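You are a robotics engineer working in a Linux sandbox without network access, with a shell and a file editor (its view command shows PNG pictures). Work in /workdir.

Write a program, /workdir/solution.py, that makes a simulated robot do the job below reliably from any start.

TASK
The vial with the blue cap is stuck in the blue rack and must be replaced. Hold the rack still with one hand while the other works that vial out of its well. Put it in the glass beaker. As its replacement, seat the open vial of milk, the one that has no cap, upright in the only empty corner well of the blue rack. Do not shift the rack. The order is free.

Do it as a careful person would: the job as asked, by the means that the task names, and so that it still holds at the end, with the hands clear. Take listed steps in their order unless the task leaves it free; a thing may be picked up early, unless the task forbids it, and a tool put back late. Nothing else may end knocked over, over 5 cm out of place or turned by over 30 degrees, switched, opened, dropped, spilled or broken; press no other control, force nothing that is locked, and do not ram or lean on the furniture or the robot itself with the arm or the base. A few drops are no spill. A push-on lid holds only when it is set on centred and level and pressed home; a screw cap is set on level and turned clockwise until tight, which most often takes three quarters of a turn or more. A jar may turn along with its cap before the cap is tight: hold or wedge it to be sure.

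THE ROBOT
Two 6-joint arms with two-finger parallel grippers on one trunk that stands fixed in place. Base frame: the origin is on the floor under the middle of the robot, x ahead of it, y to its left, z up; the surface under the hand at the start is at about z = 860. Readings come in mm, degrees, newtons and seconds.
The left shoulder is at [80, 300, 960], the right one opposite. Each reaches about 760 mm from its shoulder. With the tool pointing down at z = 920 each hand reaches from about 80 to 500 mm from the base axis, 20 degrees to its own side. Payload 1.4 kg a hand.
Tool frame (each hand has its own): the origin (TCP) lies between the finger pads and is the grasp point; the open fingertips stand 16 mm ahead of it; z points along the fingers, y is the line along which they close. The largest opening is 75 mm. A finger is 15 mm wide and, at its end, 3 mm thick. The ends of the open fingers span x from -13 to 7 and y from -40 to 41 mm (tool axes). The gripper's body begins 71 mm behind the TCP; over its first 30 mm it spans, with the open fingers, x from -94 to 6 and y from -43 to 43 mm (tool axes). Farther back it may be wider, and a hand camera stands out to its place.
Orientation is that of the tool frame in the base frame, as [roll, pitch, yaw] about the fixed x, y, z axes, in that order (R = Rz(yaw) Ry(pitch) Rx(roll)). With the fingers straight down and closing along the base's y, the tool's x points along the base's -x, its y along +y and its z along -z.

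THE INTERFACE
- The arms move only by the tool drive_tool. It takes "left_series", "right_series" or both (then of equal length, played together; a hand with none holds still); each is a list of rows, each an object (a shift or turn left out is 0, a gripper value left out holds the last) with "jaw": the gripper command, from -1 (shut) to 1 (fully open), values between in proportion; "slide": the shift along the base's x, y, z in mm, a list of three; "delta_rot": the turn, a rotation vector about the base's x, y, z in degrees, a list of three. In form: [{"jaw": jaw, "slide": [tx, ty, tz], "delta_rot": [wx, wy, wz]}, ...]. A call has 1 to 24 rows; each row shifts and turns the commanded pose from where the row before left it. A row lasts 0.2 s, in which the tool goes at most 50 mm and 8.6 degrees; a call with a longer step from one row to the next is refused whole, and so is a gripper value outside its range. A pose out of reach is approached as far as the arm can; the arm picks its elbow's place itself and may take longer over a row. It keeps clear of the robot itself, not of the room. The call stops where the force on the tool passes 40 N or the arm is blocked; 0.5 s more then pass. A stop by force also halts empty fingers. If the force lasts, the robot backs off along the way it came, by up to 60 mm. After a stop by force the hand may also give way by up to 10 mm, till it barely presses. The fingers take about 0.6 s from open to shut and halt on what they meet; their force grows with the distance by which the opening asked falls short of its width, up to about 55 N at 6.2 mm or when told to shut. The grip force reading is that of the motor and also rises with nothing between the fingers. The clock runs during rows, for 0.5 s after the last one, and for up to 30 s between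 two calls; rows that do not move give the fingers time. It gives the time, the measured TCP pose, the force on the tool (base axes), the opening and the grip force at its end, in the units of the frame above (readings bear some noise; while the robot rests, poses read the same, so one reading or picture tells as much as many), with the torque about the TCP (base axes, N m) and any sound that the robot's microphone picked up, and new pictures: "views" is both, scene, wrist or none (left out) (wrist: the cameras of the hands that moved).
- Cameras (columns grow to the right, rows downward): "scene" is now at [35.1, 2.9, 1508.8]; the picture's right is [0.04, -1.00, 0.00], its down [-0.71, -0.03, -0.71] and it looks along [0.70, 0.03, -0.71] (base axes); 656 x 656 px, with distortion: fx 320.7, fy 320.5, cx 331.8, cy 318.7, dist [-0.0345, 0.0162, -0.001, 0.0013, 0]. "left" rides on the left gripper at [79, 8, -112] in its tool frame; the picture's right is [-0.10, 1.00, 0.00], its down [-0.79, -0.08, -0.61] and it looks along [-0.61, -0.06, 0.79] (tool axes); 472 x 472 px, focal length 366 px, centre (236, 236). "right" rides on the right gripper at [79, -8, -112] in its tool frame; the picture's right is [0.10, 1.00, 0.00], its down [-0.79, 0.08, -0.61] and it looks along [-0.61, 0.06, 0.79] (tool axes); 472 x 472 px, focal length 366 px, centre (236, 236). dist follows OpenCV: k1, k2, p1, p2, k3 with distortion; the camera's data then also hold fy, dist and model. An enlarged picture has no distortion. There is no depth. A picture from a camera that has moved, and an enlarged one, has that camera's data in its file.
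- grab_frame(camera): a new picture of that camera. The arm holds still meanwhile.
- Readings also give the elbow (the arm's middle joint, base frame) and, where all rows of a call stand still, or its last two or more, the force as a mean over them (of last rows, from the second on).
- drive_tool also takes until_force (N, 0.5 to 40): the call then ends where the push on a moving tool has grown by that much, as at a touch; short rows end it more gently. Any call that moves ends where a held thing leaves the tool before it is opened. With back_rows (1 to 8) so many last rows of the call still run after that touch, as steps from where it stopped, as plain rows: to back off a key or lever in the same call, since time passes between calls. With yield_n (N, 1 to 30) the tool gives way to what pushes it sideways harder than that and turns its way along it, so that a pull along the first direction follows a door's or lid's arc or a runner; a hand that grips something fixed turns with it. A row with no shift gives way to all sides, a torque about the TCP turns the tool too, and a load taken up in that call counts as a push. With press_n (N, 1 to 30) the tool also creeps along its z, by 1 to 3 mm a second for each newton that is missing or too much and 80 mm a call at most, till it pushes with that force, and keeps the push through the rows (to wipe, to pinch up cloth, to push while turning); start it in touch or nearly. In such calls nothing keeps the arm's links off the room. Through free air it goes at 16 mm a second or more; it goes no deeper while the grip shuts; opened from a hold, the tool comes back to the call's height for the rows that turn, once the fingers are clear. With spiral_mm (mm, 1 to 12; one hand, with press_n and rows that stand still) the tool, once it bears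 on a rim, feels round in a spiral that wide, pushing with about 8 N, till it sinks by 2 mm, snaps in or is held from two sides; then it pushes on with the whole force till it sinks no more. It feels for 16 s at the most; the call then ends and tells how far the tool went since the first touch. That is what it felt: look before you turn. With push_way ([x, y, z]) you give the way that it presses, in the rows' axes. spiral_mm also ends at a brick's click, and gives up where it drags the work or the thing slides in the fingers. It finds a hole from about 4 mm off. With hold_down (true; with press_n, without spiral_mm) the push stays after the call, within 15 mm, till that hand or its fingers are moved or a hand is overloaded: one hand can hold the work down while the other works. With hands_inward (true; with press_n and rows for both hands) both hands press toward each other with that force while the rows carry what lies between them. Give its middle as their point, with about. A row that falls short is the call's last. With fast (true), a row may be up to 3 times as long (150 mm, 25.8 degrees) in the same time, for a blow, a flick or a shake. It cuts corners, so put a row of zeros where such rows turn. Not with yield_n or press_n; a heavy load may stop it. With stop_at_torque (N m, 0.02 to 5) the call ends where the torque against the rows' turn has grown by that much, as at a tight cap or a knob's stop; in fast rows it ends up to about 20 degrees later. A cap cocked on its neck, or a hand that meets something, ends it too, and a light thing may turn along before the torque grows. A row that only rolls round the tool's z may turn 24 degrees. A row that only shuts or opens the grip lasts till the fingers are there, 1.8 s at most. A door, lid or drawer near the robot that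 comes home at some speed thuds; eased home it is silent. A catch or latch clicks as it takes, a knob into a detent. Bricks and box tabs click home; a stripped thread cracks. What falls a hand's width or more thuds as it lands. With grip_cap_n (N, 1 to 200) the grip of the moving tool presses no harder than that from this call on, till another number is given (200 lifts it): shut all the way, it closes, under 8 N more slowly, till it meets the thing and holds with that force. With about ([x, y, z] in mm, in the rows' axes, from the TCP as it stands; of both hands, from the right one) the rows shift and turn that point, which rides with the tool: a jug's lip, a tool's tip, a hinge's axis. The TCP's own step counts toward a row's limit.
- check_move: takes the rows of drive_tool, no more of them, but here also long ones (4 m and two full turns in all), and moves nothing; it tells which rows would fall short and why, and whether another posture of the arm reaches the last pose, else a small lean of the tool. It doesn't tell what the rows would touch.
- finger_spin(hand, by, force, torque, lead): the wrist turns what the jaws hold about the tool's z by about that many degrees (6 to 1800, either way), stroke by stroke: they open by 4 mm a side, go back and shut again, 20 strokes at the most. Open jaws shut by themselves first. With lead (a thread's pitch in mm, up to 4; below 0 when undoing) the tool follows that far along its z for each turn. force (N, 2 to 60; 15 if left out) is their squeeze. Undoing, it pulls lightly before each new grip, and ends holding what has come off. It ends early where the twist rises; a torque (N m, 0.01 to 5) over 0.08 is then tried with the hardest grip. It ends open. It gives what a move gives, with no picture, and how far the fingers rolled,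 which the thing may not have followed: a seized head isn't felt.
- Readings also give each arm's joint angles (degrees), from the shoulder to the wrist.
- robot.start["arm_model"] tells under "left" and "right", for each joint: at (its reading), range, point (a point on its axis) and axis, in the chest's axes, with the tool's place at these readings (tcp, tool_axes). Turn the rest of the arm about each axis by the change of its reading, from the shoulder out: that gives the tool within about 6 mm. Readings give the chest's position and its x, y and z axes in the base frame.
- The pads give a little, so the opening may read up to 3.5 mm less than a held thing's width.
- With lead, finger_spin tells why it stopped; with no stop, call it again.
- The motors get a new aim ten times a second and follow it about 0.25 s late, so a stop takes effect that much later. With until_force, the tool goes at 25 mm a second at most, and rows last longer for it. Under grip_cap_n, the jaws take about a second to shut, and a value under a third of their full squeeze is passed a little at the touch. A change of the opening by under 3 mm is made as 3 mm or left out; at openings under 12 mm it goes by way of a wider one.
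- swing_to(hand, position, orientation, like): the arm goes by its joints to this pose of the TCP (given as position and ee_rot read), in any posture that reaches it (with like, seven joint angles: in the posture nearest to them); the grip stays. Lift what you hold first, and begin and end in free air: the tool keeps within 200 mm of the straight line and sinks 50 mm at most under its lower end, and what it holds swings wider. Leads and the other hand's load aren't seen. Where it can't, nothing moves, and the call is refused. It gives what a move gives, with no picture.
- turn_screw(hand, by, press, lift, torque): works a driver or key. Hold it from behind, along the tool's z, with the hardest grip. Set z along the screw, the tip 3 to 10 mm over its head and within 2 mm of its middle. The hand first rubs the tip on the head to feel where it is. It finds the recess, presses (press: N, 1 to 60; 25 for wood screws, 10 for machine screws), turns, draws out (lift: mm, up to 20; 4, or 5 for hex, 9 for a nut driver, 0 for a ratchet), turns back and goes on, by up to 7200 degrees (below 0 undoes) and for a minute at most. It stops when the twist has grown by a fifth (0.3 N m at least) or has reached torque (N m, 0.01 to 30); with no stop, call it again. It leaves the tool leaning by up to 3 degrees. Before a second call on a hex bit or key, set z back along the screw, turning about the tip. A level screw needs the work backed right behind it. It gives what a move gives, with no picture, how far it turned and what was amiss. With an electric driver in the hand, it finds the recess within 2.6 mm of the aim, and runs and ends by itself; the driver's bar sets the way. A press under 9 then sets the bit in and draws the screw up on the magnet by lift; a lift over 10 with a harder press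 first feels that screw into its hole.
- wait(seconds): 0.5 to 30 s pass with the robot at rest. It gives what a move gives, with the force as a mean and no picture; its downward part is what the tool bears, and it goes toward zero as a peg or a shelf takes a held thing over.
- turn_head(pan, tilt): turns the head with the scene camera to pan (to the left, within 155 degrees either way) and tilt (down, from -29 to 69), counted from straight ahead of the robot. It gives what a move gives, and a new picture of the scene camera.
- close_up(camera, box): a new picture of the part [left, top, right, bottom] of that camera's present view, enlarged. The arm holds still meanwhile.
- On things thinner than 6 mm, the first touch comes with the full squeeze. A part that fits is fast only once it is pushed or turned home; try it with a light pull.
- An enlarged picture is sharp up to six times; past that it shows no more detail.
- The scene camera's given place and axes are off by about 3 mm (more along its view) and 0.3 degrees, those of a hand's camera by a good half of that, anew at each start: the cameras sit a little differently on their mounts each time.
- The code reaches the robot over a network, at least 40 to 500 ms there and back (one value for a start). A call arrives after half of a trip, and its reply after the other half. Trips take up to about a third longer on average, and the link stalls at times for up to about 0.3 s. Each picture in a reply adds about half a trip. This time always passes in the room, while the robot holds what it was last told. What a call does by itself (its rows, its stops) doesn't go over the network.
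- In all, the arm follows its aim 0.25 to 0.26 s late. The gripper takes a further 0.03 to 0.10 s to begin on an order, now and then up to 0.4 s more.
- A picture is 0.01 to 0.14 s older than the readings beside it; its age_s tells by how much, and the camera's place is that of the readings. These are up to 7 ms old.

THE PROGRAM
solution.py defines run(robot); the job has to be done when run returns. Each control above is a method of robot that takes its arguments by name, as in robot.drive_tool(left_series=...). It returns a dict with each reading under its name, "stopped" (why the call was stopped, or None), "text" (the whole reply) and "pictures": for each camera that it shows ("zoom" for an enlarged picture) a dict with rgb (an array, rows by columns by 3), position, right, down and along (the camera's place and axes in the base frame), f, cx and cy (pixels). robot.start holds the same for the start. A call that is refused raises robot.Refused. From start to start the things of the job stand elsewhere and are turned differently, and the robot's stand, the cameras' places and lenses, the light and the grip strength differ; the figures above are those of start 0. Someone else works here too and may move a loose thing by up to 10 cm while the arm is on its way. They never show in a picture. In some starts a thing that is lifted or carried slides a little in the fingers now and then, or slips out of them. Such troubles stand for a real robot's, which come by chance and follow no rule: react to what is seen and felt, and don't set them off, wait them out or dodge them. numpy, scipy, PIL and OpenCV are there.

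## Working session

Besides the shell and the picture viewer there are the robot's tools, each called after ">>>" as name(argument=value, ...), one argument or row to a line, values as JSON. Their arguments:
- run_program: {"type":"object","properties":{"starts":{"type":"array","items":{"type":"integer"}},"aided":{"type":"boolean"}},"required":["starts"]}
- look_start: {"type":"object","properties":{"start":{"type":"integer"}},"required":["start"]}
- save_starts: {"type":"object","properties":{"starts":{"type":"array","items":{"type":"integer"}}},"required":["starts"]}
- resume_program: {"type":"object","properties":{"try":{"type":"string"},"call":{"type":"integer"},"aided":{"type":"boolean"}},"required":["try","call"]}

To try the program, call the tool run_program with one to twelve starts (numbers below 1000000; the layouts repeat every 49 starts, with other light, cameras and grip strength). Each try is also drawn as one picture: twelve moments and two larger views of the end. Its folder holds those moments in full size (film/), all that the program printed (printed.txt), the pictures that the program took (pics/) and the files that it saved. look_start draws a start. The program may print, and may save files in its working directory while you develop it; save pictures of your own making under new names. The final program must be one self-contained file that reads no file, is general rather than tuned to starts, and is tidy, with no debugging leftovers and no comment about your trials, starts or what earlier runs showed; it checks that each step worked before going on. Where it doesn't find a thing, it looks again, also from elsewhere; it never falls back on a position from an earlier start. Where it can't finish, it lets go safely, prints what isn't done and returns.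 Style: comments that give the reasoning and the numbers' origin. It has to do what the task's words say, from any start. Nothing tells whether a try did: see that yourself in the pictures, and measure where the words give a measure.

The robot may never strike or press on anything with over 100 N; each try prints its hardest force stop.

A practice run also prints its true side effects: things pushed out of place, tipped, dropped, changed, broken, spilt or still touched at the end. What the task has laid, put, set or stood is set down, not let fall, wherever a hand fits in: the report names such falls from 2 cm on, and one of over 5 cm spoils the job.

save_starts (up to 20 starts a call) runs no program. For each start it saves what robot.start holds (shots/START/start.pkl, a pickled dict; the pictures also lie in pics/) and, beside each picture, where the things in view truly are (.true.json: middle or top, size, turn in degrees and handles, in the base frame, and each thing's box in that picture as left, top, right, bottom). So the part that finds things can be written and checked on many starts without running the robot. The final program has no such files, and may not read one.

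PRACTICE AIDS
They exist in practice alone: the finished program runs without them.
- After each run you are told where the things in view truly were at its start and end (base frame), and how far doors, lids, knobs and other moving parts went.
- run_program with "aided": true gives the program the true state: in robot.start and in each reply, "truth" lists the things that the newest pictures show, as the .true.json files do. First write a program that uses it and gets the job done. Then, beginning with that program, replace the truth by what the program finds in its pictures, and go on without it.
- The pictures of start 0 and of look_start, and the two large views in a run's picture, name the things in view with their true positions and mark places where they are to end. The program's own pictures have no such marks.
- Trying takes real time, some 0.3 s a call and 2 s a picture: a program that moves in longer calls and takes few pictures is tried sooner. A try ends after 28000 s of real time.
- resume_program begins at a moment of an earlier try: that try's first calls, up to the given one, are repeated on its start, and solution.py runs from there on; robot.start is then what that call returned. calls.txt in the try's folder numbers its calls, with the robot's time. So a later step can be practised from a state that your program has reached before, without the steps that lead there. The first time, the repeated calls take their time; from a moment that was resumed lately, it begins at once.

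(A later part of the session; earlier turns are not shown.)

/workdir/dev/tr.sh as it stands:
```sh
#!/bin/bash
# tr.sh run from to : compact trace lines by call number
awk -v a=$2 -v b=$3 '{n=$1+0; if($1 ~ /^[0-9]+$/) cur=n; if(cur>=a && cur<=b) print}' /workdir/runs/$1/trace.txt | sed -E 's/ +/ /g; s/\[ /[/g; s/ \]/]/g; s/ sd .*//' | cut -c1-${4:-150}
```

```bash
cd /workdir; cat src/5_job.py
```

```text
# ---------------------------------------------------------------------------------------------
# The job.
# ---------------------------------------------------------------------------------------------
HOLD_FORCE = 9.0        # N on the rack: well over the joints' friction, and what the soft arm can keep up
GRIP_FORCE = {"blue": 200, "milk": 30}      # N: the hardest grip on the stuck cap, less on the open glass
ATTEMPTS = 8            # trips and fresh starts allowed for each vial
NAMES = {"blue": "blue-capped vial", "milk": "vial of milk", "beaker": "beaker"}


class Job:
    def __init__(self, robot):
        self.link, self.world = Link(robot), World()
        self.arms = {hand: Arm(self.link, hand, self.world) for hand in SIDE}
        for hand, arm in self.arms.items():
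            arm.partner = self.arms[OTHER[hand]]
        self.pan, self.overview = None, None    # where the head looks, and its picture from there
        self.corner = None                      # the well that the milk goes into
        self.pressing = {}                      # for a hand that holds the rack down, its command before it pressed
        self.parked = set()

    def carrier(self):
        return next((arm for arm in self.arms.values() if arm.load), None)

    # Looking with the head.

    def turn_head(self, pan):
        if pan != self.pan:
            self.pan, self.overview = pan, View(self.link.call("turn_head", pan=pan, tilt=48)["pictures"]["scene"])

    def close_up(self, xy, radius):
        """An enlarged picture, free of distortion, of what lies within a radius of a point."""
        point, size = at_height(xy, BENCH + 50), self.overview.rgb.shape[0]
        half = min(size // 2, radius * self.overview.f / ((point - self.overview.position) @ self.overview.axes[:, 2]))
        return self.link.close_up("scene", np.clip(self.overview.pixels(point), half, size - half), half)

    def locate_rack(self, near):
        """Measure the rack's pose in a close-up and give that picture, or None if it is not there."""
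        world, view = self.world, self.close_up(near, 260)
        found = find_rack(view)
        if found is None:
            return None
        world.rack_xy, yaw = found
        # The grid looks the same after half a turn; keep the wells' numbers as they were.
        world.rack_yaw = yaw if world.rack_yaw is None else world.rack_yaw + (yaw - world.rack_yaw + 90) % 180 - 90
        if world.contents is None:
            world.contents = read_wells(view, world)
        prior = np.diag(1 / np.array([8, 8, 0.3, 0.03, 0.03, 2]) ** 2)
        step, _, _, matched = fit_rack(view, world, at_height(world.rack_xy, RACK_TOP), np.zeros(6), prior, (5, 3, 2, 2))
        if matched > 100:
            world.rack_xy, world.rack_yaw = world.rack_xy - step[:2], world.rack_yaw - step[5]
        return view

    def survey(self):
        """Find the bench's edge, the rack and its empty corner well, turning the head till they show."""
        world = self.world
        for pan in (0, 15, -15, 30, -30, 50, -50):
            self.turn_head(pan)
            view = self.close_up((turn(2, pan) @ [560, 70, 0])[:2], 540)
            rack, bench, world.contents = find_rack(view), survey_bench(view), None
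            if rack and bench and self.locate_rack(rack[0]):
                corners = [k for k in CORNERS if world.contents[k] == EMPTY]
                if len(corners) == 1:
                    self.corner, (world.edge, world.spots) = corners[0], bench
                    return
        raise Trouble("the blue rack with its one empty corner well was not found")

    def searches(self, last):
        """Pictures to search for a thing, each with the middle and half width of the area it covers."""
        if last is not None:
            yield self.close_up(last, 200), last, 150
        areas = np.array([[590.0, -180], [590, 130], [590, 440], [590, -480]])
        for near in areas[:2]:
            yield self.close_up(near, 300), near, 250
        for near in areas[::-1]:
            self.turn_head(round(np.degrees(np.arctan2(near[1], near[0]))))
            yield self.close_up(near, 300), near, 250
        for arm in self.arms.values():      # the hands see behind what hides it from the head
            if not arm.load:
                near = np.array([560.0, 100 * SIDE[arm.hand]]) if last is None else last
                heading = bearing(arm.hand, near)
                self.parked.discard(arm.hand)
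                arm.travel(shoulder(arm.hand) + turn(2, heading) @ [380, 0, 200], tool_axes(heading, 12))
                view = arm.corrected(arm.view())
                self.park(arm)
                yield view, near, 200

    def locate(self, name):
        """Find the beaker or a vial on the bench, and note where it stands; forget it if it is nowhere."""
        find, enough = {"beaker": (find_beaker, 0.4), "milk": (find_milk, 0.75), "blue": (find_cap, 0.4)}[name]
        pan = self.pan
        for view, near, span in self.searches(self.world.standing.get(name)):
            xy, score = find(view, near, span) if name == "beaker" else find(view, self.world, near, span)
            if score > enough:
                self.world.standing[name] = xy[:2]
                break
        else:
            self.world.standing.pop(name, None)
        self.turn_head(pan)

    def look_round(self):
        """See where everything is now: things get moved, and vials slip."""
        world, held = self.world, self.carrier() and self.carrier().load.vial
        view = self.locate_rack(world.rack_xy)
        if view is None:
            self.survey()
            view = self.locate_rack(world.rack_xy)
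        self.locate("beaker")
        world.contents[(world.contents == BLUE) | (world.contents == MILK)] = EMPTY
        if held != "blue" and "blue" not in world.standing:
            world.contents[read_wells(view, world) == BLUE] = BLUE
        if held != "blue" and BLUE not in world.contents:
            self.locate("blue")
        if milk_seated(view, world, self.corner):
            world.contents[self.corner] = MILK
            world.standing.pop("milk", None)
        elif held != "milk":
            self.locate("milk")

    def delivered(self, vial):
        if vial == "milk":
            return self.world.contents[self.corner] == MILK
        places = [self.world.standing.get(name) for name in ("blue", "beaker")]
        return all(xy is not None for xy in places) and length(places[0] - places[1]) < BEAKER_R - 8

    # Moving the hands.

    @staticmethod
    def parking_pose(hand, tilt=30.0):
        """High and to the side, out of the head camera's view of the bench."""
        heading = 37 * SIDE[hand]
        return shoulder(hand) + turn(2, heading) @ [300 + 3 * max(0, tilt - 30), 0, 120], tool_axes(heading, tilt)

    def rise(self, arm):
        """From the start pose: straight up past the things' tops, then to the side."""
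        p, R = arm.aim
        arm.shift([0, 0, max(0, CAP_TOP + 25 - p[2])], pace=30)
        q, Q = self.parking_pose(arm.hand)
        arm.shift(q - arm.aim[0], to_rotvec(Q @ R.T), pace=30)
        self.parked.add(arm.hand)

    def withdraw(self):
        """Bring both hands out of the way from wherever they are; the one on the rack goes last."""
        for arm in sorted(self.arms.values(), key=lambda a: a.hand in self.pressing):
            if arm.hand in self.parked:
                continue
            if arm.hand in self.pressing:
                self.let_go_of_rack(arm)
            elif arm.load and arm.held()[0][2] < CARRY_HEIGHT - 10:
                arm.shift((CARRY_HEIGHT + 8 - arm.held()[0][2]) * UP, pace=6)
            elif not arm.load and arm.pose()[0][2] < CAP_TOP + 20:
                self.back_off(arm)
            self.park(arm)

    def park(self, arm):
        arm.travel(*self.parking_pose(arm.hand, arm.grip().tilt if arm.load else 30))
        self.parked.add(arm.hand)

    @staticmethod
    def back_off(arm):
        """Lift open fingers away. At first only up: the arm's weight makes the lift begin late."""
        arm.shift(18 * UP, pace=4)
        p, R = arm.pose()
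        arm.shift(backed_off(p, R, 55.0, 0.3)[0] - p, pace=8)

    def calibrate(self, arm, p, R):
        """Look at the rack from near a pose, so that the hand knows where it truly is there."""
        def worth(shown, steepness):
            return 25 * np.minimum((shown * np.clip(steepness - 0.25, 0, 0.4) / 0.4).sum(1), 6)

        wells = at_height(self.world.from_rack(WELLS[self.world.contents == EMPTY]), RACK_TOP)
        for pose in arm.lookouts(p, R, wells, worth):
            arm.travel(*pose, gap=None if arm.load else OPEN_GAP)
            if arm.learn(arm.view()):
                return
        raise Trouble(f"the {arm.hand} hand's camera could not make out the rack")

    def face(self, arm, p, R, xy, radius, low, high):
        """Go near a pose, to where the hand's camera shows all of an upright cylinder; give the picture."""
        points = np.vstack([at_height(xy + circle(6, radius), z) for z in (low, high)])
        arm.travel(*arm.lookouts(p, R, points, lambda shown, steepness: 30 * shown.sum(1))[0], gap=None if arm.load else OPEN_GAP)
        view = arm.view()
        arm.learn(view)
        return arm.corrected(view)

    def hold_rack(self, arm, xy, heading, tilt):
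        """Set the shut fingertips on the rack's top and press down."""
        self.calibrate(arm, *pressing_pose(xy, heading, tilt))
        arm.travel(*pressing_pose(xy, heading, tilt, 34))
        arm.learn(arm.view())
        arm.drive([], gap=0.0)
        arm.settle(*pressing_pose(xy, heading, tilt, 16), within=4)
        arm.settle(*pressing_pose(xy, heading, tilt, 6), within=2)
        arm.shift([0, 0, -8])
        self.pressing[arm.hand] = arm.aim
        arm.push(at_height(xy, RACK_TOP), -HOLD_FORCE * UP)

    def let_go_of_rack(self, arm):
        p, R = self.pressing[arm.hand]
        arm.shift(p - arm.aim[0], to_rotvec(R @ arm.aim[1].T), pace=12)
        del self.pressing[arm.hand]
        arm.shift(50 * UP, pace=8)

    @staticmethod
    def over(arm, place, heading, z):
        """The tool pose that has the vial's bottom at a height over a place, as it now sits in the hand."""
        grip = arm.grip()
        R = tool_axes(heading, grip.tilt + lean_needed(arm.hand, grip, place, heading, z))
        R = R @ from_rotvec(np.degrees(np.cross(arm.load.axis, UP @ tool_axes(0, grip.tilt))))
        return at_height(place.xy, z) - R @ arm.load.bottom, R

    @staticmethod
    def grasp(arm, vial, bottom):
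        """Shut the fingers on an upright vial and note how it sits in them."""
        arm.drive([], gap=0.0, rest=3, grip_cap_n=GRIP_FORCE[vial])
        if abs(arm.reading("finger_gap") - WIDTH[vial] + 1.5) > 3.5:
            arm.drive([], gap=OPEN_GAP, rest=2)
            raise Trouble(f"the fingers missed the {NAMES[vial]}")
        p, R = arm.pose()
        arm.load = Load(vial, (bottom - p) @ R * [1, 0, 1], UP @ R * [1, 0, 1])

    def release_height(self, arm, place, heading):
        """How low the vial, as it now sits in the hand, can go before the opened fingers lack room."""
        heights = place.floor + np.arange(2, FALLS[-1] + 3)
        joints = np.array([arm.joints(self.over(arm, place, heading, z)) for z in heights])
        clear = self.world.clearance(*arm_balls(arm.hand, joints, RELEASE_GAP[arm.load.vial]), (place.name,))
        return heights[np.argmax(np.minimum(clear, 0))]

    def let_go(self, arm, gap):
        arm.load = None
        arm.drive([], gap=gap, rest=2)
        self.back_off(arm)

    def raise_to(self, arm, trip, z, pace):
        """Follow the way up out of the trip's source, from wherever the vial is now."""
        now = arm.held()[0][2]
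        steps = np.linspace(now, z, max(3, int(abs(z - now) / pace) + 1) + 1)
        poses = [self.over(arm, trip.source, trip.source_heading, h) for h in steps]
        (p0, R0), (q, Q) = poses[0], arm.aim
        arm.drive([(q + p - p0, R @ R0.T @ Q) for p, R in poses[1:]])

    def lower(self, arm, place, heading, z, stride):
        """Lower the vial over a place, stride by stride. False if it meets something above that height."""
        owed = 0.0      # how far the command has gone down without the vial following
        while (now := arm.held()[0][2]) > z + 1.5:
            if owed > 14:       # the joints' friction alone holds the hand back by up to 8 mm
                return False
            slide, spin = arm.miss(*self.over(arm, place, heading, max(now - stride, z - 1)))
            slide[:2] *= 0.6
            arm.shift(slide, 0.6 * spin, pace=2.5)
            owed = max(0.0, owed - slide[2] - 2 * (now - arm.held()[0][2]))
        return True

    # The steps.

    def pull_out(self, trip, hold):
        """Work the blue vial out of its well while the other hand holds the rack down."""
        arm, holder = self.arms[trip.hand], self.arms[OTHER[trip.hand]]
        bottom = at_height(trip.source.xy, WELL_FLOOR)
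        p, R = holding_pose(trip.grip, bottom, trip.source_heading)
        self.parked.clear()
        self.hold_rack(holder, *hold)
        self.calibrate(arm, p, R)
        arm.travel(*backed_off(p, R, 40.0))
        arm.learn(arm.view())
        arm.settle(*backed_off(p, R, 12.0), within=4)
        arm.learn(arm.view())
        arm.settle(p + UP, R, within=2)
        self.grasp(arm, "blue", bottom)
        try:
            for _ in range(12):
                self.raise_to(arm, trip, min(arm.held()[0][2] + 18, RACK_TOP + 22), 2.5)
                if arm.held()[0][2] > RACK_TOP + 12:
                    break
            else:
                raise Trouble("the blue-capped vial did not come out")
        except Trouble:
            arm.shift(arm.read()[0] - arm.aim[0], pace=10)      # slacken, or the hand would jump on letting go
            if arm.load:
                self.let_go(arm, OPEN_GAP)
            raise
        self.world.contents[trip.source.name] = EMPTY
        self.let_go_of_rack(holder)
        self.raise_to(arm, trip, CARRY_HEIGHT + 4, 6)
        self.park(holder)

    def pick_up(self, trip, vial):
        """Take a vial that stands on the bench, looking at it from ever nearer."""
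        arm, bottom = self.arms[trip.hand], at_height(trip.source.xy, BENCH)
        self.parked.discard(arm.hand)
        view = self.face(arm, *holding_pose(trip.grip, bottom, trip.source_heading), trip.source.xy, 28, BENCH, BENCH + CAPPED_H)
        for doubt, back, within in ((16, 28.0, 5), (8, 0.0, 2.5), (4, 0.0, 1.5)):
            bottom, _, clarity = fit_vial(view or arm.corrected(arm.view()), vial, bottom, UP, doubt, 1)
            if clarity < CLEAR:
                raise Trouble(f"the {NAMES[vial]} is not where it was")
            p, R = backed_off(*holding_pose(trip.grip, bottom, trip.source_heading), back)
            if back:
                arm.travel(p, R)
            arm.settle(p, R, within=within)
            view = None
        self.grasp(arm, vial, bottom)
        del self.world.standing[vial]
        self.raise_to(arm, trip, CARRY_HEIGHT + 4, 7)

    def stand(self, arm, place, heading):
        """Stand the vial on the bench: lower it till it sinks no more."""
        vial = arm.load.vial
        arm.travel(*self.over(arm, place, heading, CARRY_HEIGHT + 4))
        arm.inspect_load()
        arm.settle(*self.over(arm, place, heading, BENCH + 50), within=10)
        arm.inspect_load()
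        arm.settle(*self.over(arm, place, heading, BENCH + 18), within=4)
        self.lower(arm, place, heading, BENCH - 16, 4)
        if arm.held()[0][2] > BENCH + 14:
            raise Trouble(f"the {NAMES[vial]} met something above the bench")
        arm.shift(9 * UP)
        self.world.standing[vial] = arm.held()[0][:2]
        self.let_go(arm, WIDTH[vial] + 18)

    def put_in_beaker(self, arm, place, heading):
        """Lower the blue vial into the beaker as far as the fingers allow, keeping its rim in sight."""
        def sight(view, rim, span, heights):
            rim, share = find_beaker(view, rim[:2], span, rim[2] - BEAKER_RIM + np.arange(-heights, heights + 1, 2.0))
            if share < 0.28:
                raise Trouble("the beaker is not where it was")
            # Seen so flat, the rim looks 3 mm nearer than it is.
            self.world.standing["beaker"] = rim[:2] + 3 * turn(2, heading)[:2, 0]
            return rim, self.world.beaker()

        view = self.face(arm, *self.over(arm, place, heading, CARRY_HEIGHT), place.xy, BEAKER_R + 10, BEAKER_RIM, BEAKER_RIM)
        rim, place = sight(view, at_height(place.xy, BEAKER_RIM), 30, 10)
        arm.travel(*self.over(arm, place, heading, CARRY_HEIGHT))
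        arm.inspect_load()
        arm.settle(*self.over(arm, place, heading, rim[2] + 6), within=4)
        if not self.lower(arm, place, heading, rim[2] - 30, 9):
            raise Trouble("the blue-capped vial did not go into the beaker")
        rim, place = sight(arm.corrected(arm.view()), rim, 10, 6)
        arm.inspect_load()
        z = self.release_height(arm, place, heading) + rim[2] - BEAKER_RIM
        self.lower(arm, place, heading, z + 12, 10)
        self.lower(arm, place, heading, z, 4)
        arm.view()
        arm.load, self.world.standing["blue"] = None, place.xy
        for gap in (RELEASE_GAP["blue"], RELEASE_GAP["blue"] - 4):
            arm.drive([], gap=gap, rest=2)
            arm.shift(34 * UP, pace=4)
            if sight(arm.corrected(arm.view()), rim + 10 * UP, 14, 16)[0][2] < rim[2] + 9:
                break
            arm.shift(-34 * UP, pace=4)     # the fingers have wedged in the rim and taken the beaker along
        self.back_off(arm)

    def seat(self, arm, place, heading):
        """Lower the milk into its well, which leaves it 1.5 mm of play, as far as the fingers allow."""
        self.calibrate(arm, *self.over(arm, place, heading, CARRY_HEIGHT))
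        arm.inspect_load()
        arm.travel(*self.over(arm, place, heading, CARRY_HEIGHT))
        arm.settle(*self.over(arm, place, heading, RACK_TOP + 18), within=4)
        arm.learn(arm.view())
        for _ in range(3):
            arm.inspect_load()
            arm.settle(*self.over(arm, place, heading, RACK_TOP + 8), within=2)
            arm.learn(arm.view())
            arm.inspect_load()
            arm.settle(*self.over(arm, place, heading, RACK_TOP + 5), within=1.5, tries=3)
            if self.lower(arm, place, heading, RACK_TOP - 12, 4):
                break
            arm.shift(36 * UP, pace=5)      # it stands on the rim
        else:
            raise Trouble("the vial of milk did not go into its well")
        z = self.release_height(arm, place, heading)
        self.lower(arm, place, heading, z + 10, 8)
        self.lower(arm, place, heading, z, 4)
        arm.view()
        self.let_go(arm, RELEASE_GAP["milk"])

    # The plan.

    def routes(self, vial, source, held=None):
        if vial == "blue" and "beaker" not in self.world.standing:
            raise Trouble("the beaker was not found")
        goal = self.world.beaker() if vial == "blue" else self.world.well(self.corner)
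        routes = plan_routes(self.world, vial, source, goal, held)
        if not routes:
            raise Trouble(f"no hand can bring the {NAMES[vial]} to its place")
        return routes

    def take(self, vial):
        """Get a vial into the hand from which its best route leads on. Gives that hand's trip."""
        world = self.world
        if vial in world.standing:
            trip = self.routes(vial, on_bench(vial, world.standing[vial]))[0][0]
            self.pick_up(trip, vial)
        elif vial == "blue" and BLUE in world.contents:
            routes = self.routes(vial, world.well(int(np.argmax(world.contents == BLUE))))
            firsts = filter(None, (next((r for r in routes if r[0].hand == hand), None) for hand in SIDE))
            (trip, *_), hold = min(((r, plan_hold(world, r[0])) for r in firsts), key=lambda o: route_cost(o[0]) + o[1][0])
            if not np.isfinite(hold[0]):
                raise Trouble("no hand can hold the rack while the other pulls")
            self.pull_out(trip, hold[1:])
        else:
            raise Trouble(f"the {NAMES[vial]} was not found")
        return trip

    def advance(self, vial):
        """Make one trip with a vial: to its goal, or to a place on the bench on the way there."""
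        trip = None if self.carrier() else self.take(vial)
        arm = self.carrier()
        self.parked.discard(arm.hand)
        arm.inspect_load()
        if trip is None or np.abs(np.subtract(arm.grip(), trip.grip)).max() > 6:
            trip = self.routes(vial, None, (arm.hand, arm.grip()))[0][0]
        if trip.goal.name == vial:
            self.stand(arm, trip.goal, trip.goal_heading)
        elif vial == "blue":
            self.put_in_beaker(arm, trip.goal, trip.goal_heading)
        else:
            self.seat(arm, trip.goal, trip.goal_heading)

    def put_down(self):
        arm = self.carrier()
        self.parked.discard(arm.hand)
        self.stand(arm, *plan_put_down(self.world, arm.load.vial, arm.hand, arm.grip()))

    def attempt(self, step, *arguments):
        """Try a step; then, however it went, clear the hands and look at what has come of it."""
        for action in (lambda: step(*arguments), self.withdraw, self.withdraw, self.look_round):
            try:
                action()
            except Trouble as trouble:
                print(f"Setback: {trouble}.")

    def work(self):
        """Do the job. Gives what is not done."""
        for arm in self.arms.values():
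            self.rise(arm)
        self.survey()
        rack = self.world.from_rack(PEGS)
        self.look_round()
        for vial in ("blue", "milk"):
            for _ in range(ATTEMPTS):
                if not self.delivered(vial):
                    self.attempt(self.advance, vial)
            for _ in range(2):
                if self.carrier():
                    self.attempt(self.put_down)
        undone = [text for vial, text in (("blue", "the blue-capped vial is not in the beaker"),
                                          ("milk", "the vial of milk is not in the corner well")) if not self.delivered(vial)]
        shifted = length(self.world.from_rack(PEGS) - rack).max()
        return undone + [f"the rack has shifted by {shifted:.0f} mm"] * int(shifted > 8)


def run(robot):
    try:
        undone = Job(robot).work()
    except Trouble as trouble:
        undone = [f"nothing was moved, since {trouble}"]
    print("Not done: " + "; ".join(undone) + "." if undone else "Done: both vials are seen in their places.")
```

```bash
cd /workdir; cat src/4_arm.py
```

```text
# ---------------------------------------------------------------------------------------------
# Moving. Poses passed to an Arm are true ones; it turns them into what its motors should read.
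# ---------------------------------------------------------------------------------------------
class Trouble(Exception):
    """A step did not work out."""


# A vial in the hand: which one, and its bottom and axis in tool axes.
Load = namedtuple("Load", "vial bottom axis")


class Link:
    """The robot, and its newest readings."""

    def __init__(self, robot):
        self.robot, self.readings = robot, robot.start

    def call(self, control, **arguments):
        try:
            reply = getattr(self.robot, control)(**arguments)
        except self.robot.Refused as refusal:
            raise Trouble(f"{control} was refused: {refusal}") from refusal
        if "left_position" in reply:
            self.readings = reply
        return reply

    def close_up(self, camera, middle, half):
        box = [int(v) for v in (*(middle - half), *(middle + half))]
        return View(self.call("close_up", camera=camera, box=box)["pictures"]["zoom"])


class ReadingError:
    """How an arm's true tool pose differs from the one read, learnt from looks at the rack.

    A Gaussian process: each joint is off by some degrees throughout, by a little more that changes
    with the posture, and by its play; the rack's own place, from the head camera, is off as well.
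    """
    JOINT_PARTS = ((2.0, np.inf), (0.35, 30.0), (0.08, 1.5))    # degrees off; degrees of joint travel it lasts for
    RACK_PART = np.diag([5.0, 5.0, 3.0, 0.2, 0.2, 0.4]) ** 2

    def __init__(self, hand):
        self.hand, self.looks = hand, []

    def covariance(self, first, second):
        (joints_a, slopes_a), (joints_b, slopes_b) = first, second
        apart = length(joints_a - joints_b)
        return sum(size**2 * np.exp(-0.5 * (apart / span) ** 2) for size, span in self.JOINT_PARTS) * slopes_a @ slopes_b.T + self.RACK_PART

    def add(self, joints, information, evidence):
        # Neighbouring rim points err together, so that about a dozen count as one.
        values, vectors = np.linalg.eigh(information)
        scale = np.sqrt(np.maximum(values, 1e-9))
        self.looks.append(((joints, jacobian(self.hand, joints)), (vectors * scale).T / 3.5, vectors.T @ evidence / scale / 3.5))
        self.gram = np.linalg.inv(np.eye(6 * len(self.looks)) + np.block(
            [[A @ self.covariance(a, b) @ B.T for b, B, _ in self.looks] for a, A, _ in self.looks]))

    def at(self, joints):
        """The shift and turn from the read pose to the true one, and their covariance."""
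        here = (joints, jacobian(self.hand, joints))
        spread = self.covariance(here, here)
        if not self.looks:
            return np.zeros(6), spread
        cross = np.hstack([self.covariance(here, b) @ B.T for b, B, _ in self.looks])
        return cross @ self.gram @ np.concatenate([y for _, _, y in self.looks]), spread - cross @ self.gram @ cross.T


class Arm:
    def __init__(self, link, hand, world):
        self.link, self.hand, self.world = link, hand, world
        self.error = ReadingError(hand)
        self.aim = self.read()      # the commanded pose, from which the robot counts each row
        self.gap = FULL_GAP         # the commanded opening
        self.load = None
        self.partner = None         # the other arm
        view, (p, R) = View(link.readings["pictures"][hand]), self.aim
        self.camera = view.placed((view.position - p) @ R, R.T @ view.axes)     # in tool axes

    def reading(self, name):
        return self.link.readings[f"{self.hand}_{name}"]

    def read(self):
        return np.array(self.reading("position"), float), Rotation.from_euler("xyz", self.reading("ee_rot"), degrees=True).as_matrix()

    def joints(self, pose=None):
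        return joints_for(self.hand, *(pose or self.read()))[0]

    def pose(self):
        p, R = self.read()
        error = self.error.at(self.joints())[0]
        return p + error[:3], from_rotvec(error[3:]) @ R

    def as_read(self, p, R):
        """What the motors read when the tool truly has this pose."""
        pose = p, R
        for _ in range(3):
            error = self.error.at(self.joints(pose))[0]
            pose = p - error[:3], from_rotvec(-error[3:]) @ R
        return pose

    def within_reach(self, p, R):
        """A command that is out of reach would fall short by an unknown amount, so shorten it here."""
        joints = self.joints((p, R))
        joints[2] = max(joints[2], 6.0)
        return pose_at(self.hand, np.clip(joints, JOINT_LOW - 6, JOINT_HIGH + 6))

    def drive(self, poses, gap=None, rest=0, **options):
        """Command a row to each pose, then some that stand still."""
        rows, aims = [], [self.aim]
        for pose in poses:
            p, R = self.within_reach(*pose)
            slide, spin = p - aims[-1][0], to_rotvec(R @ aims[-1][1].T)
            parts = int(max(length(slide) / 48, length(spin) / 8.4)) + 1
            for _ in range(parts):
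                rows.append({"slide": (slide / parts).tolist(), "delta_rot": (spin / parts).tolist()})
                aims.append((aims[-1][0] + slide / parts, from_rotvec(spin / parts) @ aims[-1][1]))
        rows += [{} for _ in range(max(rest, 1 - len(rows)))]
        if gap is not None:
            self.gap, rows[0]["jaw"] = gap, float(2 * gap / FULL_GAP - 1)
        for first in range(0, len(rows), 24):
            reply = self.link.call("drive_tool", **{f"{self.hand}_series": rows[first:first + 24]}, **options)
            if reply["stopped"]:
                self.aim = self.read()
                break
        else:
            self.aim = aims[-1]
        if self.load and self.reading("finger_gap") < WIDTH[self.load.vial] - 12:
            self.load = None
        if reply["stopped"]:
            raise Trouble(f"the {self.hand} hand was stopped: {reply['stopped']}")

    def shift(self, slide, spin=(0, 0, 0), pace=1.0, **options):
        """Move the command by a step, at a pace in mm a row."""
        rows = min(22, max(3, int(np.ceil(max(length(slide), 2.5 * length(spin)) / pace))))
        p, R = self.aim
        self.drive([(p + s * np.asarray(slide), from_rotvec(s * np.asarray(spin)) @ R) for s in np.arange(1, rows + 1) / rows], **options)

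    def miss(self, p, R):
        now_p, now_R = self.pose()
        return p - now_p, to_rotvec(R @ now_R.T)

    def settle(self, p, R, within=1.5, tries=5):
        """Creep onto a pose. The joints stick and then overshoot, so ask for part of each miss."""
        for _ in range(tries):
            slide, spin = self.miss(p, R)
            if length(slide) < within and length(spin) < within:
                break
            self.shift(0.65 * slide, 0.65 * spin, pace=max(1.0, length(slide) / 8))
        return length(self.miss(p, R)[0])

    def push(self, point, force, rows=10, **options):
        """Wind the joints up by what each gives under a force at a point, so that the hand stays put.

        Commanding the point itself into a surface would mostly bend the soft wrist and slide the tip.
        """
        joints, slopes = self.joints(self.aim), jacobian(self.hand, self.joints())
        at_point = slopes[:3] + np.cross(np.radians(slopes[3:].T), point - self.pose()[0]).T
        wind = np.degrees(np.degrees(force @ at_point) / 1000 / JOINT_STIFFNESS)
        # A hand that trails its command by some 90 mm counts as blocked, and the push is dropped.
        wind *= min(1, 70 / length(pose_at(self.hand, joints + wind)[0] - self.read()[0]))
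        self.drive([pose_at(self.hand, joints + s * wind) for s in np.arange(1, rows + 1) / rows], **options)

    def balls(self, joints):
        centres, radii = arm_balls(self.hand, joints, max(self.gap, self.reading("finger_gap")))
        if self.load:
            p, R = pose_at(self.hand, joints)
            vial = p[..., None, :] + (self.load.bottom + np.array([[14.0], [45.0]]) * self.load.axis) @ np.swapaxes(R, -1, -2)
            centres, radii = np.concatenate([centres, vial], -2), np.append(radii, [VIAL_R + 1] * 2)
        return centres, radii

    def clearance(self, joints):
        """How far the arm would be, at these joint angles, from the things and from the other arm."""
        (ours, our_radii), (theirs, their_radii) = self.balls(joints), self.partner.balls(self.partner.joints(self.partner.pose()))
        apart = (length(ours[..., None, :] - theirs) - our_radii[:, None] - their_radii).min((-1, -2))
        return np.minimum(self.world.clearance(ours, our_radii), apart - 10)

    def path(self, p, R):
        """Joint angles that swing to a pose, in an arch as high as it takes to pass over things."""
        start, end = self.joints(self.pose()), self.joints((p, R))
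        far = max(length(p - self.pose()[0]) / (24 if self.load else 36), np.abs(end - start).max() / 6)
        share = (1 - np.cos(np.pi * np.linspace(0, 1, int(1.5 * far) + 4))) / 2
        paths = [start + np.outer(share, end - start) + np.outer(arch * np.sqrt(np.sin(np.pi * share).clip(0)), [0, -1, 0, 0.6, 0, 0])
                 for arch in (0, 2, 4, 7, 11, 16)]
        clear = [self.clearance(path) for path in paths]
        wanted = np.minimum(14, clear[0][0] + share * (clear[0][-1] - clear[0][0]) + 40 * share * (1 - share))
        return paths[np.argmax([min(0, (c - wanted).min() + 1) for c in clear])], share

    def travel(self, p, R, gap=None):
        path, share = self.path(p, R)
        poses = [self.as_read(*pose_at(self.hand, joints)) for joints in path]
        # Begin from the present command rather than the reading, or the first row would jerk.
        slide, spin = self.aim[0] - poses[0][0], to_rotvec(self.aim[1] @ poses[0][1].T)
        self.drive([(q + s * slide, from_rotvec(s * spin) @ Q) for (q, Q), s in zip(poses, 1 - share)][1:], gap=gap)

    def lookouts(self, p, R, points, worth):
        """Poses near a given one and above everything, from which the camera sees some points, best first.

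        Worth rates a pose by which of the points it shows and by the sine of how steeply it sees them.
        """
        back, up, tilt, swerve = grid((20, 50, 80, 120, 180), (20, 55, 90), (15, 25, 35, 45, 52), (-25, 0, 25)).reshape(-1, 4).T
        heading = np.degrees(np.arctan2(R[1, 2], R[0, 2]))
        q, Q = p + turn(2, heading)[:, 0] * -back[:, None] + up[:, None] * UP, tool_axes(heading + swerve, tilt)
        joints, slack = joints_for(self.hand, q, Q)
        sight = points - (q + Q @ self.camera.position)[:, None]
        x, y, z = np.moveaxis(sight @ Q @ self.camera.axes, -1, 0)
        shown = (np.abs(x) < 0.55 * z) & (y > -0.55 * z) & (y < 0.1 * z)      # the fingers fill the rest
        score = worth(shown, -sight[..., 2] / length(sight)) - length(joints - self.joints((p, R)))
        centres, radii = self.balls(joints)
        score -= 1000 * ((slack < 12) | (self.clearance(joints) < 18) | ((centres[..., 2] - radii).min(1) < CAP_TOP))
        return [(q[k], Q[k]) for k in np.argsort(-score)[[0, 4, 12]]]

    def view(self):
        """A picture of this hand's camera at rest, its pose as read."""
        return View(self.link.call("drive_tool", views="wrist", **{f"{self.hand}_series": [{}, {}]})["pictures"][self.hand])

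    def corrected(self, view):
        return view.moved(self.error.at(self.joints())[0], self.read()[0])

    def held(self):
        """The bottom and the axis of the vial in the hand, in the base frame."""
        p, R = self.pose()
        return p + R @ self.load.bottom, R @ self.load.axis

    def grip(self):
        """How the vial sits in the hand, in the planner's terms."""
        _, bottom, axis = self.load
        return Grip(np.degrees(np.arctan2(-axis[0], -axis[2])), bottom @ np.cross([0, 1, 0], axis), -bottom @ axis)

    def inspect_load(self):
        """Measure in a close-up how the vial sits in the fingers: it may have slid."""
        (vial, bottom, axis), (p, R) = self.load, self.pose()
        radius, height, angle, _ = edge_points(vial)
        pixels = self.camera.pixels(on_vial(self.camera.position, bottom[None], axis, radius + 10, height - 10 * (height < 7), angle)[0])
        half = min(np.ptp(pixels, axis=0).max(), len(self.camera.rgb)) / 2
        middle = np.clip((pixels.min(0) + pixels.max(0)) / 2, half, len(self.camera.rgb) - half)
        bottom, axis, clarity = fit_vial(self.corrected(self.link.close_up(self.hand, middle, half)), vial, *self.held(), 6, 6)
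        if clarity > CLEAR:
            self.load = Load(vial, (bottom - p) @ R, axis @ R)

    def learn(self, view):
        """Learn the reading's error from the wells in a picture. Gives how many rim points matched."""
        pivot, joints = self.read()[0], self.joints()
        expected, spread = self.error.at(joints)
        expecting, prior = view.moved(expected, pivot), np.linalg.inv(9 * spread)
        guesses = [np.zeros(6)]
        if np.trace(spread[:3, :3]) > 5**2:
            guesses += rack_guesses(expecting, self.world, pivot + expected[:3])
        fits = [fit_rack(expecting, self.world, pivot + expected[:3], guess, prior) for guess in guesses]
        step, information, evidence, matched = max(fits, key=lambda fit: fit[3])
        if matched < 30 or step @ prior @ step > 9:
            return 0
        self.error.add(joints, information, evidence + information @ expected)
        return matched
```

```bash
cd /workdir; dev/tr.sh 020_start15 20 52 170; echo; dev/tr.sh 020_start25 20 42 170
```

```text
 20 38.9 R hold_rack [538.3 -29.1 956.9] lag [1. -0.3 -0.7] [-0.5 0.5 0.1] F [4 1 2] gap 0.0 44
 21 42.1 R hold_rack [536.5 -29.2 952.5] lag [30.5 18.3 55.2] [6.3 -10.3 0.1] F [-3 -2 4] gap 0.0 44
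 22 47.3 L calibrate [568.5 140.7 988.2] lag [-1.1 3. 2.1] [0.1 -0. 0.1] F [-7 2 -3] gap 64.1 0
 23 view calibrate TRUE vial[651.7 111. 885.] t0 beaker[708.7 -281.] vial[512.7 -239. 860.] t0
 23 learn left 176 err [-3.2 -2.9 6.3 0. -3. 2.4] change [-3.2 -2.9 6.3 0. -3. 2.4]
 24 50.8 L pull_out [619.4 120.8 1001.6] lag [-3.5 0. 3.5] [0.3 -0.1 0.2] F [-14 3 -5] gap 64.1 0
 25 view pull_out TRUE vial[651.7 111. 885.] t0 beaker[708.7 -281.] vial[512.7 -239. 860.] t0
 25 learn left 117 err [-6.1 -5.1 7.3 -0.3 -3. 2.4] change [-2.4 -1.7 -0.8 0. -0.3 -0.1]
 26 54.3 L pull_out [631.5 116.4 983.9] lag [-3.3 -0. 3.] [0.2 -0.1 0.3] F [-8 2 -2] gap 64.1 0
 27 56.4 L pull_out [637. 115.2 980.4] lag [-2.5 -0.4 4.8] [0.1 -0.2 0.] F [-7 2 -2] gap 64.1 0
 28 58.0 L pull_out [638.5 114.9 977.1] lag [-2.3 -1. 4.5] [0.2 -0.2 -0.1] F [-7 1 -1] gap 64.1 0
 29 view pull_out TRUE vial[651.7 111. 885.] t0 beaker[708.7 -281.] vial[512.7 -239. 860.] t0
 29 learn left 99 err [-7.1 -4.8 6.7 -0.3 -3.1 2.6] change [-1. 1. -0.6 0. -0.1 0.2]
 30 61.6 L pull_out [642.8 114.5 969.2] lag [-2.4 -0.6 3.3] [-0. -0.1 -0.2] F [-14 4 -4] gap 64.1 0
 31 63.0 L pull_out [645.3 114.4 970.1] lag [-1.7 -0.1 5.6] [-0.3 -0.4 -0.2] F [-5 2 -1] gap 64.1 0
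 32 64.5 L pull_out [647.3 113.4 963.5] lag [-0. -0.4 1.1] [0.1 -0.2 0.] F [-9 3 -2] gap 64.1 0
 33 66.1 L pull_out [646.7 113.8 963.6] lag [0.3 -0.2 -1.2] [0. 0.1 -0.] F [-10 2 -3] gap 64.1 0
 34 67.6 L pull_out [646.6 113.8 963.8] lag [0.7 0.1 -3.2] [0. 0.3 -0.1] F [-3 1 -2] gap 64.1 0
 35 69.3 L grasp [645.5 113.8 967.3] lag [-0.4 0.2 0.1] [-0. -0.1 0.] F [-2 0 -1] gap 40.3 59
 36 71.8 L raise_to [643.1 115. 959.1] b[645.8 114.1 876.6] lag [11.6 -3.4 13.] [-1. -3.6 -0.1] F [6 0 3] gap 40.3 58
 37 74.4 L raise_to [643.9 115.4 960.5] b[647.4 114.2 878.1] lag [31.3 -8.3 33.7] [-2.9 -9.9 -0.1] F [-2 0 0] gap 40.3 57
!! 38 heard: pop
 38 76.8 L raise_to [641.4 116.6 958.3] b[643.4 115.9 875.8] lag [48.7 -13.1 48.7] [-4.2 -14.7 0.] F [3 -2 3] gap 40.3 58
!! 39 rack moved [2. -1. 0.] 0.0
!! 39 STOPPED stopped in row 8 (left hand): the arm was blocked; the commanded pose is now the measured one
!! 39 heard: snap
 39 79.9 L raise_to [644.5 115. 974.] b[649.6 113.3 891.7] lag [0. 0. 0.] [0. 0. 0.] F [-6 2 -1] gap 40.3 58
 40 81.4 L pull_out [643.9 115.2 968.6] b[647.9 113.7 886.2] lag [-0.7 -0. -5.2] [0.2 0.8 0.] F [-5 2 -1] gap 40.3 58
 41 82.8 L let_go [639.7 116.4 964.6] lag [-5. 1.2 -9.] [0.7 2. 0.1] F [-4 1 0] gap 64.4 0
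!! 42 rack moved [2. 0. 0.] 0.0
 42 84.7 L back_off [638.1 117.6 950.2] lag [10.5 -2.7 -1.3] [-0.7 -2. 0.2] F [4 -1 -1] gap 64.4 0
!! 43 rack moved [-28. 9. 0.] 0.0
 43 87.0 L back_off [609.2 126.9 951.] lag [14.4 -3.9 -14.1] [-0.8 -1.5 0.7] F [3 -1 -1] gap 64.4 0
Setback: the left hand was stopped: stopped in row 8 (left hand): the arm was blocked; the commanded pose is now the measured one.
!! 44 rack moved [-41. 13. 0.] 1.0
 44 88.8 L back_off [596. 131.6 950.9] lag [19.9 -5.1 3.4] [-1.4 -4.5 0.8] F [6 -2 2] gap 64.4 0
!! 45 rack moved [-78. 17. 0.] 7.0
 45 91.2 L back_off [559.8 142. 953.] lag [18.9 -5.9 -12.2] [-1.3 -2.9 0.7] F [10 -3 1] gap 64.4 0
!! 46 rack moved [-108. 49. -12.] 15.0
!! 46 heard: pop
 46 96.4 L park [293.4 483.3 1062.7] lag [-6.2 2.4 -16.6] [-1.7 2.9 -0.1] F [5 2 5] gap 64.4 0
!! 47 rack moved [-108. 48. -12.] 15.0
!! 47 heard: pop
 47 98.4 R let_go_of [522.7 9.1 967.5] lag [-16. 37.7 10.5] [5.1 0.7 6.] F [-11 -1 -5] gap 0.0 45
!! 48 rack moved [-280. 150. -823.] -15.0
!! 48 heard: pop, thud, thud, thud, thud
 48 100.8 R let_go_of [570.7 -9.4 1065.6] lag [28.4 17.2 61.3] [7. -10.7 0.] F [-10 -6 -5] gap 0.0 44
!! 49 rack moved [-281. 150. -823.] -15.0
 50 107.6 R park [334.6 -465.8 1132.] lag [33.1 17.9 55.3] [-7.1 -9.7 0.9] F [1 -1 2] gap 0.0 44
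 51 head TRUE vial[50.7 369. -21.] t90 beaker[708.7 -281.] vial[512.7 -239. 860.] t0
 52 head TRUE vial[50.7 369. -21.] t90 beaker[708.7 -281.] vial[512.7 -239. 860.] t0

 20 35.0 R hold_rack [595.7 -46.5 961.3] lag [-2.1 0.7 4.4] [-0.4 -0.2 0.2] F [2 1 2] gap 0.0 38
 21 37.3 R hold_rack [597. -46.6 956.9] lag [-0.7 0.5 7.9] [-0.3 -0.5 0.1] F [1 0 2] gap 0.0 38
 22 40.0 R hold_rack [598.8 -46.8 951.3] lag [31.4 14.5 58.1] [4.7 -10.9 0.1] F [3 1 9] gap 0.0 39
 23 45.2 L calibrate [583.1 130.6 988.5] lag [-1. 3.3 2.6] [-0.2 -0.1 0.1] F [-11 5 -6] gap 64.0 0
 24 view calibrate TRUE vial[673.3 116.8 885.] t0 beaker[652.3 -221.2] vial[555.3 -257.2 860.] t0
 24 learn left 206 err [-4.5 2.8 1.8 -2.4 -0.8 3.9] change [-4.5 2.8 1.8 -2.4 -0.8 3.9]
 25 48.4 L pull_out [636. 121.8 1000.5] lag [-3.7 1. 2.6] [-0.4 0.5 -0.] F [-8 2 -3] gap 64.0 0
 26 view pull_out TRUE vial[673.3 116.8 885.] t0 beaker[652.3 -221.2] vial[555.3 -257.2 860.] t0
 26 learn left 138 err [-6.1 1.1 1.6 -3. -0.7 3.6] change [-1.3 -2.3 -1. -0. -0.1 0.3]
 27 51.5 L pull_out [648.9 115.5 987.3] lag [-3.4 -2.5 6.1] [-0.7 -0.2 0.] F [-13 5 -3] gap 64.0 0
 28 53.4 L pull_out [654.7 118.1 978.8] lag [-2.4 -2. 5.2] [-0.4 -0.5 0.] F [-6 1 -1] gap 64.0 0
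 29 view pull_out TRUE vial[673.3 116.8 885.] t0 beaker[652.3 -221.2] vial[555.3 -257.2 860.] t0
 29 learn left 124 err [-6.7 -0. 1.5 -3. -0.9 3.5] change [-0.7 -1.1 -0.1 0. -0.1 -0.]
 30 56.5 L pull_out [660. 117.4 971.] lag [-2.7 -2.3 5.3] [-0.3 -0.8 0.] F [-6 1 -2] gap 64.0 0
 31 58.0 L pull_out [655.2 120.1 949.3] lag [2.7 -3.9 25.3] [-0.9 -3.1 0.1] F [-1 -1 4] gap 64.0 0
 32 59.9 L pull_out [657.1 120.4 948.3] lag [-0.8 -2.4 12.8] [-0.5 -1.4 -0.1] F [-4 0 2] gap 64.0 0
 33 61.8 L pull_out [657.9 120.2 949.] lag [-1.8 -1.8 8.9] [-0.3 -0.7 -0.1] F [8 -3 4] gap 64.0 0
 34 63.6 L pull_out [659.3 119.5 950.3] lag [-2.3 -1.7 4.3] [-0.3 -0.1 -0.2] F [2 -1 2] gap 64.0 0
 35 65.1 L grasp [658.9 119. 949.9] lag [-2.8 -2.2 3.9] [-0.9 0.1 0.8] F [-3 1 1] gap 54.3 54
 36 66.4 L grasp [659.6 119.8 951.3] lag [-2. -1.4 5.3] [-0.3 -0.4 -0.] F [-5 0 0] gap 64.3 0
Setback: the fingers missed the blue-capped vial.
 37 68.1 L back_off [656.8 121. 947.3] lag [12.7 -6. 23.4] [-1.9 -5. 0.1] F [6 -3 4] gap 64.3 0
!! 38 rack moved [-13. 4. 0.] 2.0
 38 70.2 L back_off [639.3 127. 950.7] lag [27.9 -7.7 11.5] [-2.8 -7.7 1.2] F [8 -2 0] gap 64.5 0
!! 39 rack moved [-44. 26. 0.] 10.0
 39 75.7 L park [302.2 482.3 1078.6] lag [2.6 1.8 -1.5] [0.3 -0.3 -0.1] F [4 1 2] gap 64.3 0
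 40 77.6 R let_go_of [596.4 -44.4 947.2] lag [-1.3 2.7 -1.6] [0.3 0. 0.3] F [6 2 0] gap 0.0 39
 41 79.7 R let_go_of [597.1 -44.9 1002.2] lag [-0.8 2.5 3.3] [0.5 -0.4 0.2] F [-7 -2 -2] gap 0.0 39
```

```bash
cd /workdir; cat src/1_geometry.py
```

```text
"""Swap the stuck blue-capped vial in the blue rack for the open vial of milk.

The head camera finds the things. The arms' readings are off by millimetres and degrees, so each
hand learns its own error by looking at the rack's grid of wells, and looks again at whatever it is
about to touch. A small planner picks hands and finger angles that reach and stay clear; where one
hand cannot reach both ends of a trip, the vial is stood on the bench for the other hand to take.
Lengths are in mm and angles in degrees, in the base frame, unless said otherwise.
"""
import copy
from collections import namedtuple

import cv2
import numpy as np
from scipy.ndimage import uniform_filter1d
from scipy.spatial.transform import Rotation

# ---------------------------------------------------------------------------------------------
# The things. Sizes are measured on the things themselves; where they stand is always looked up.
# ---------------------------------------------------------------------------------------------
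BENCH = 860.0                       # height of the bench top, as the task gives it
RACK_TOP, WELL_FLOOR = BENCH + 81, BENCH + 25
RACK_HALF = np.array([194.0, 99.0])
PEG_TOP = RACK_TOP + 5              # stacking pegs at the corners and the middle of the long sides
PEGS = np.array([[u, v] for u in (-183, 0, 183) for v in (-89, 89)], float)
FEET = np.array([[u, v] for u in (-186, -156, -20, 20, 156, 186) for v in (-86, 86)], float)   # their ends
PITCH, WELL_R, CHAMFER = 46.0, 19.0, 1.5
WELLS = np.array([[(i - 3.5) * PITCH, (j - 1.5) * PITCH] for i in range(8) for j in range(4)])
CORNERS = (0, 3, 28, 31)            # indices into WELLS
EMPTY, WHITE, BLUE, MILK = range(4)  # what a well holds
VIAL_R, VIAL_H = 17.5, 76.0
CAP_R, CAP_H, CAPPED_H = 21.0, 14.0, 80.0
CAP_TOP = WELL_FLOOR + CAPPED_H
WIDTH = {"blue": 2 * CAP_R, "milk": 2 * VIAL_R}     # of the two vials, where they are gripped
BEAKER_R, BEAKER_RIM, BEAKER_FLOOR = 35.0, BENCH + 95, BENCH + 3

# ---------------------------------------------------------------------------------------------
# The arms: link lengths from robot.start["arm_model"], outlines from the task and the cameras.
# Joints here are: swing, shoulder (0 = up), elbow (0 = straight), wrist pitch, wrist yaw, roll.
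# ---------------------------------------------------------------------------------------------
SIDE = {"left": 1, "right": -1}
OTHER = {"left": "right", "right": "left"}
SHOULDER_OUT, UPPER_ARM, FOREARM, WRIST = 20.0, 264.0, 252.2, 74.0
WRIST_TO_TCP = np.array([43.9, 0.0, 166.4])     # tool axes
JOINT_LOW = np.array([-140, -80, 0, -66, -80, -110.0])   # the stops, less 8 degrees to spare
JOINT_HIGH = np.array([140, 110, 150, 94, 80, 110.0])
JOINT_STIFFNESS = np.array([80, 80, 80, 10, 10, 10.0])   # N m per radian, measured
FULL_GAP = 75.0
UP = np.array([0.0, 0.0, 1.0])

# Balls (x, y, z, radius) that cover the hand, in tool axes. A finger's y counts from its pad.
FINGER_BALLS = np.array([[6, 2, 15, 1], [-4.5, 1.5, 14.5, 1.5], [6, 3.3, 9, 1], [6, 4.3, 4, 1], [6, 5.2, -1, 1],
                         [6, 6.2, -6, 1], [-17, 3, 0, 3], [3, 4.5, -12, 4], [2, 5, -20, 5], [-33, 5, -20, 5],
                         [-1, 8, -38, 8], [-52, 8, -42, 8], [-5, 12, -58, 12], [-45, 12, -58, 12],
                         [-85, 12, -58, 12]], float)
BODY_BALLS = np.array([[x, y, -77, 13] for x in (-7, -44, -81) for y in (-40, 0, 40)]
                      + [[-44, 0, z, 30] for z in (-110, -140, -170)] + [[-100, 0, -166, 32]]
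                      + [[50, 0, -123, 6], [87, 0, -122, 14]], float)      # ends with the camera
ARM_BALL_R = 38.0


def turn(axis, degrees):
    """Rotation matrices about base axis 0, 1 or 2, for any array of angles."""
    a = np.radians(degrees)
    R = np.zeros(np.shape(a) + (3, 3))
    i, j = (axis + 1) % 3, (axis + 2) % 3
    R[..., axis, axis] = 1
    R[..., i, i] = R[..., j, j] = np.cos(a)
    R[..., j, i], R[..., i, j] = np.sin(a), -np.sin(a)
    return R


def from_rotvec(degrees):
    return Rotation.from_rotvec(degrees, degrees=True).as_matrix()


def to_rotvec(R):
    return Rotation.from_matrix(R).as_rotvec(degrees=True)


def vec(*parts):
    """Stack scalars or arrays into vectors along a new last axis."""
    return np.stack(np.broadcast_arrays(*parts), -1).astype(float)


def apply(R, v):
    return (R @ np.asarray(v)[..., None])[..., 0]


def length(v):
    return np.sqrt((np.asarray(v) ** 2).sum(-1))


def at_height(xy, z):
    xy = np.asarray(xy)
    return vec(xy[..., 0], xy[..., 1], z)


def circle(n, radius=1.0):
    a = np.arange(n) * 2 * np.pi / n
    return radius * vec(np.cos(a), np.sin(a))


def tool_axes(heading, tilt):
    """Fingers tilted from straight down toward a heading, closing along a level line."""
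    return turn(2, heading) @ turn(1, 180.0 - np.asarray(tilt))


def shoulder(hand):
    return np.array([60.0, 300.0 * SIDE[hand], 960.0])


def bearing(hand, point):
    d = np.asarray(point)[..., :2] - shoulder(hand)[:2]
    return np.degrees(np.arctan2(d[..., 1], d[..., 0]))


def joints_for(hand, p, R):
    """Joint angles for tool poses, and how many mm of reach are left (below 0: out of reach)."""
    wrist = p - apply(R, WRIST_TO_TCP) - shoulder(hand)
    swing = np.degrees(np.arctan2(wrist[..., 1], wrist[..., 0]))
    local = turn(2, -swing) @ R
    pitch = np.arctan2(local[..., 0, 2], local[..., 2, 2]) % (2 * np.pi)
    yaw = np.degrees(np.arcsin(np.clip(local[..., 1, 2], -1, 1)))
    roll = np.degrees(np.arctan2(local[..., 1, 0], local[..., 1, 1]))
    out = length(wrist[..., :2]) - SHOULDER_OUT - WRIST * np.sin(pitch)
    up = wrist[..., 2] - WRIST * np.cos(pitch)
    span = np.hypot(out, up)
    elbow = np.arccos(np.clip((span**2 - UPPER_ARM**2 - FOREARM**2) / (2 * UPPER_ARM * FOREARM), -1, 1))
    lift = np.arctan2(out, up) - np.arctan2(FOREARM * np.sin(elbow), UPPER_ARM + FOREARM * np.cos(elbow))
    joints = vec(swing, np.degrees(lift), np.degrees(elbow), np.degrees(pitch - lift - elbow), yaw, roll)
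    spare = np.minimum(joints - JOINT_LOW, JOINT_HIGH - joints)[..., [0, 1, 3, 4, 5]].min(-1)
    slack = UPPER_ARM + FOREARM - span
    return joints, np.where(spare < 0, np.minimum(slack, spare), slack)


def chain(hand, joints):
    """Elbow, wrist pitch joint, TCP and tool axes for joint angles."""
    swing, lift, elbow, pitch, yaw, roll = np.moveaxis(joints, -1, 0)
    plane = turn(2, swing)
    points = [shoulder(hand) + SHOULDER_OUT * plane[..., 0]]
    for link, angle in ((UPPER_ARM, lift), (FOREARM, lift + elbow), (WRIST, lift + elbow + pitch)):
        R = plane @ turn(1, angle)
        points.append(points[-1] + link * R[..., 2])
    R = R @ turn(0, -yaw) @ turn(2, roll)
    return points[1], points[2], points[3] + apply(R, WRIST_TO_TCP), R


def pose_at(hand, joints):
    return chain(hand, joints)[2:]


def jacobian(hand, joints):
    """Shift (mm) and turn (degrees) of the tool for one degree at each joint."""
    p, R = pose_at(hand, joints)
    moved, turned = pose_at(hand, joints + 0.01 * np.eye(6))
    return np.hstack([moved - p, to_rotvec(turned @ R.T)]).T / 0.01


def arm_balls(hand, joints, gap):
    """Centres and radii of the balls that cover fingers, hand, camera and forearm."""
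    elbow, wrist, p, R = chain(hand, joints)
    finger = FINGER_BALLS + [0, gap / 2, 0, 0]
    balls = np.vstack([finger, finger * [1, -1, 1, 1], BODY_BALLS])
    balls[-1, 1] = 8 * SIDE[hand]
    arm = np.stack([wrist + share * (elbow - wrist) for share in (0, 0.25, 0.5)], -2)
    centres = p[..., None, :] + balls[:, :3] @ np.swapaxes(R, -1, -2)
    return np.concatenate([centres, arm], -2), np.append(balls[:, 3], [ARM_BALL_R] * 3)


def tip_depth(tilt):
    """How far the fingers' lowest corner hangs below the TCP."""
    return 16 * np.cos(np.radians(tilt)) + 7 * np.sin(np.radians(tilt))
```

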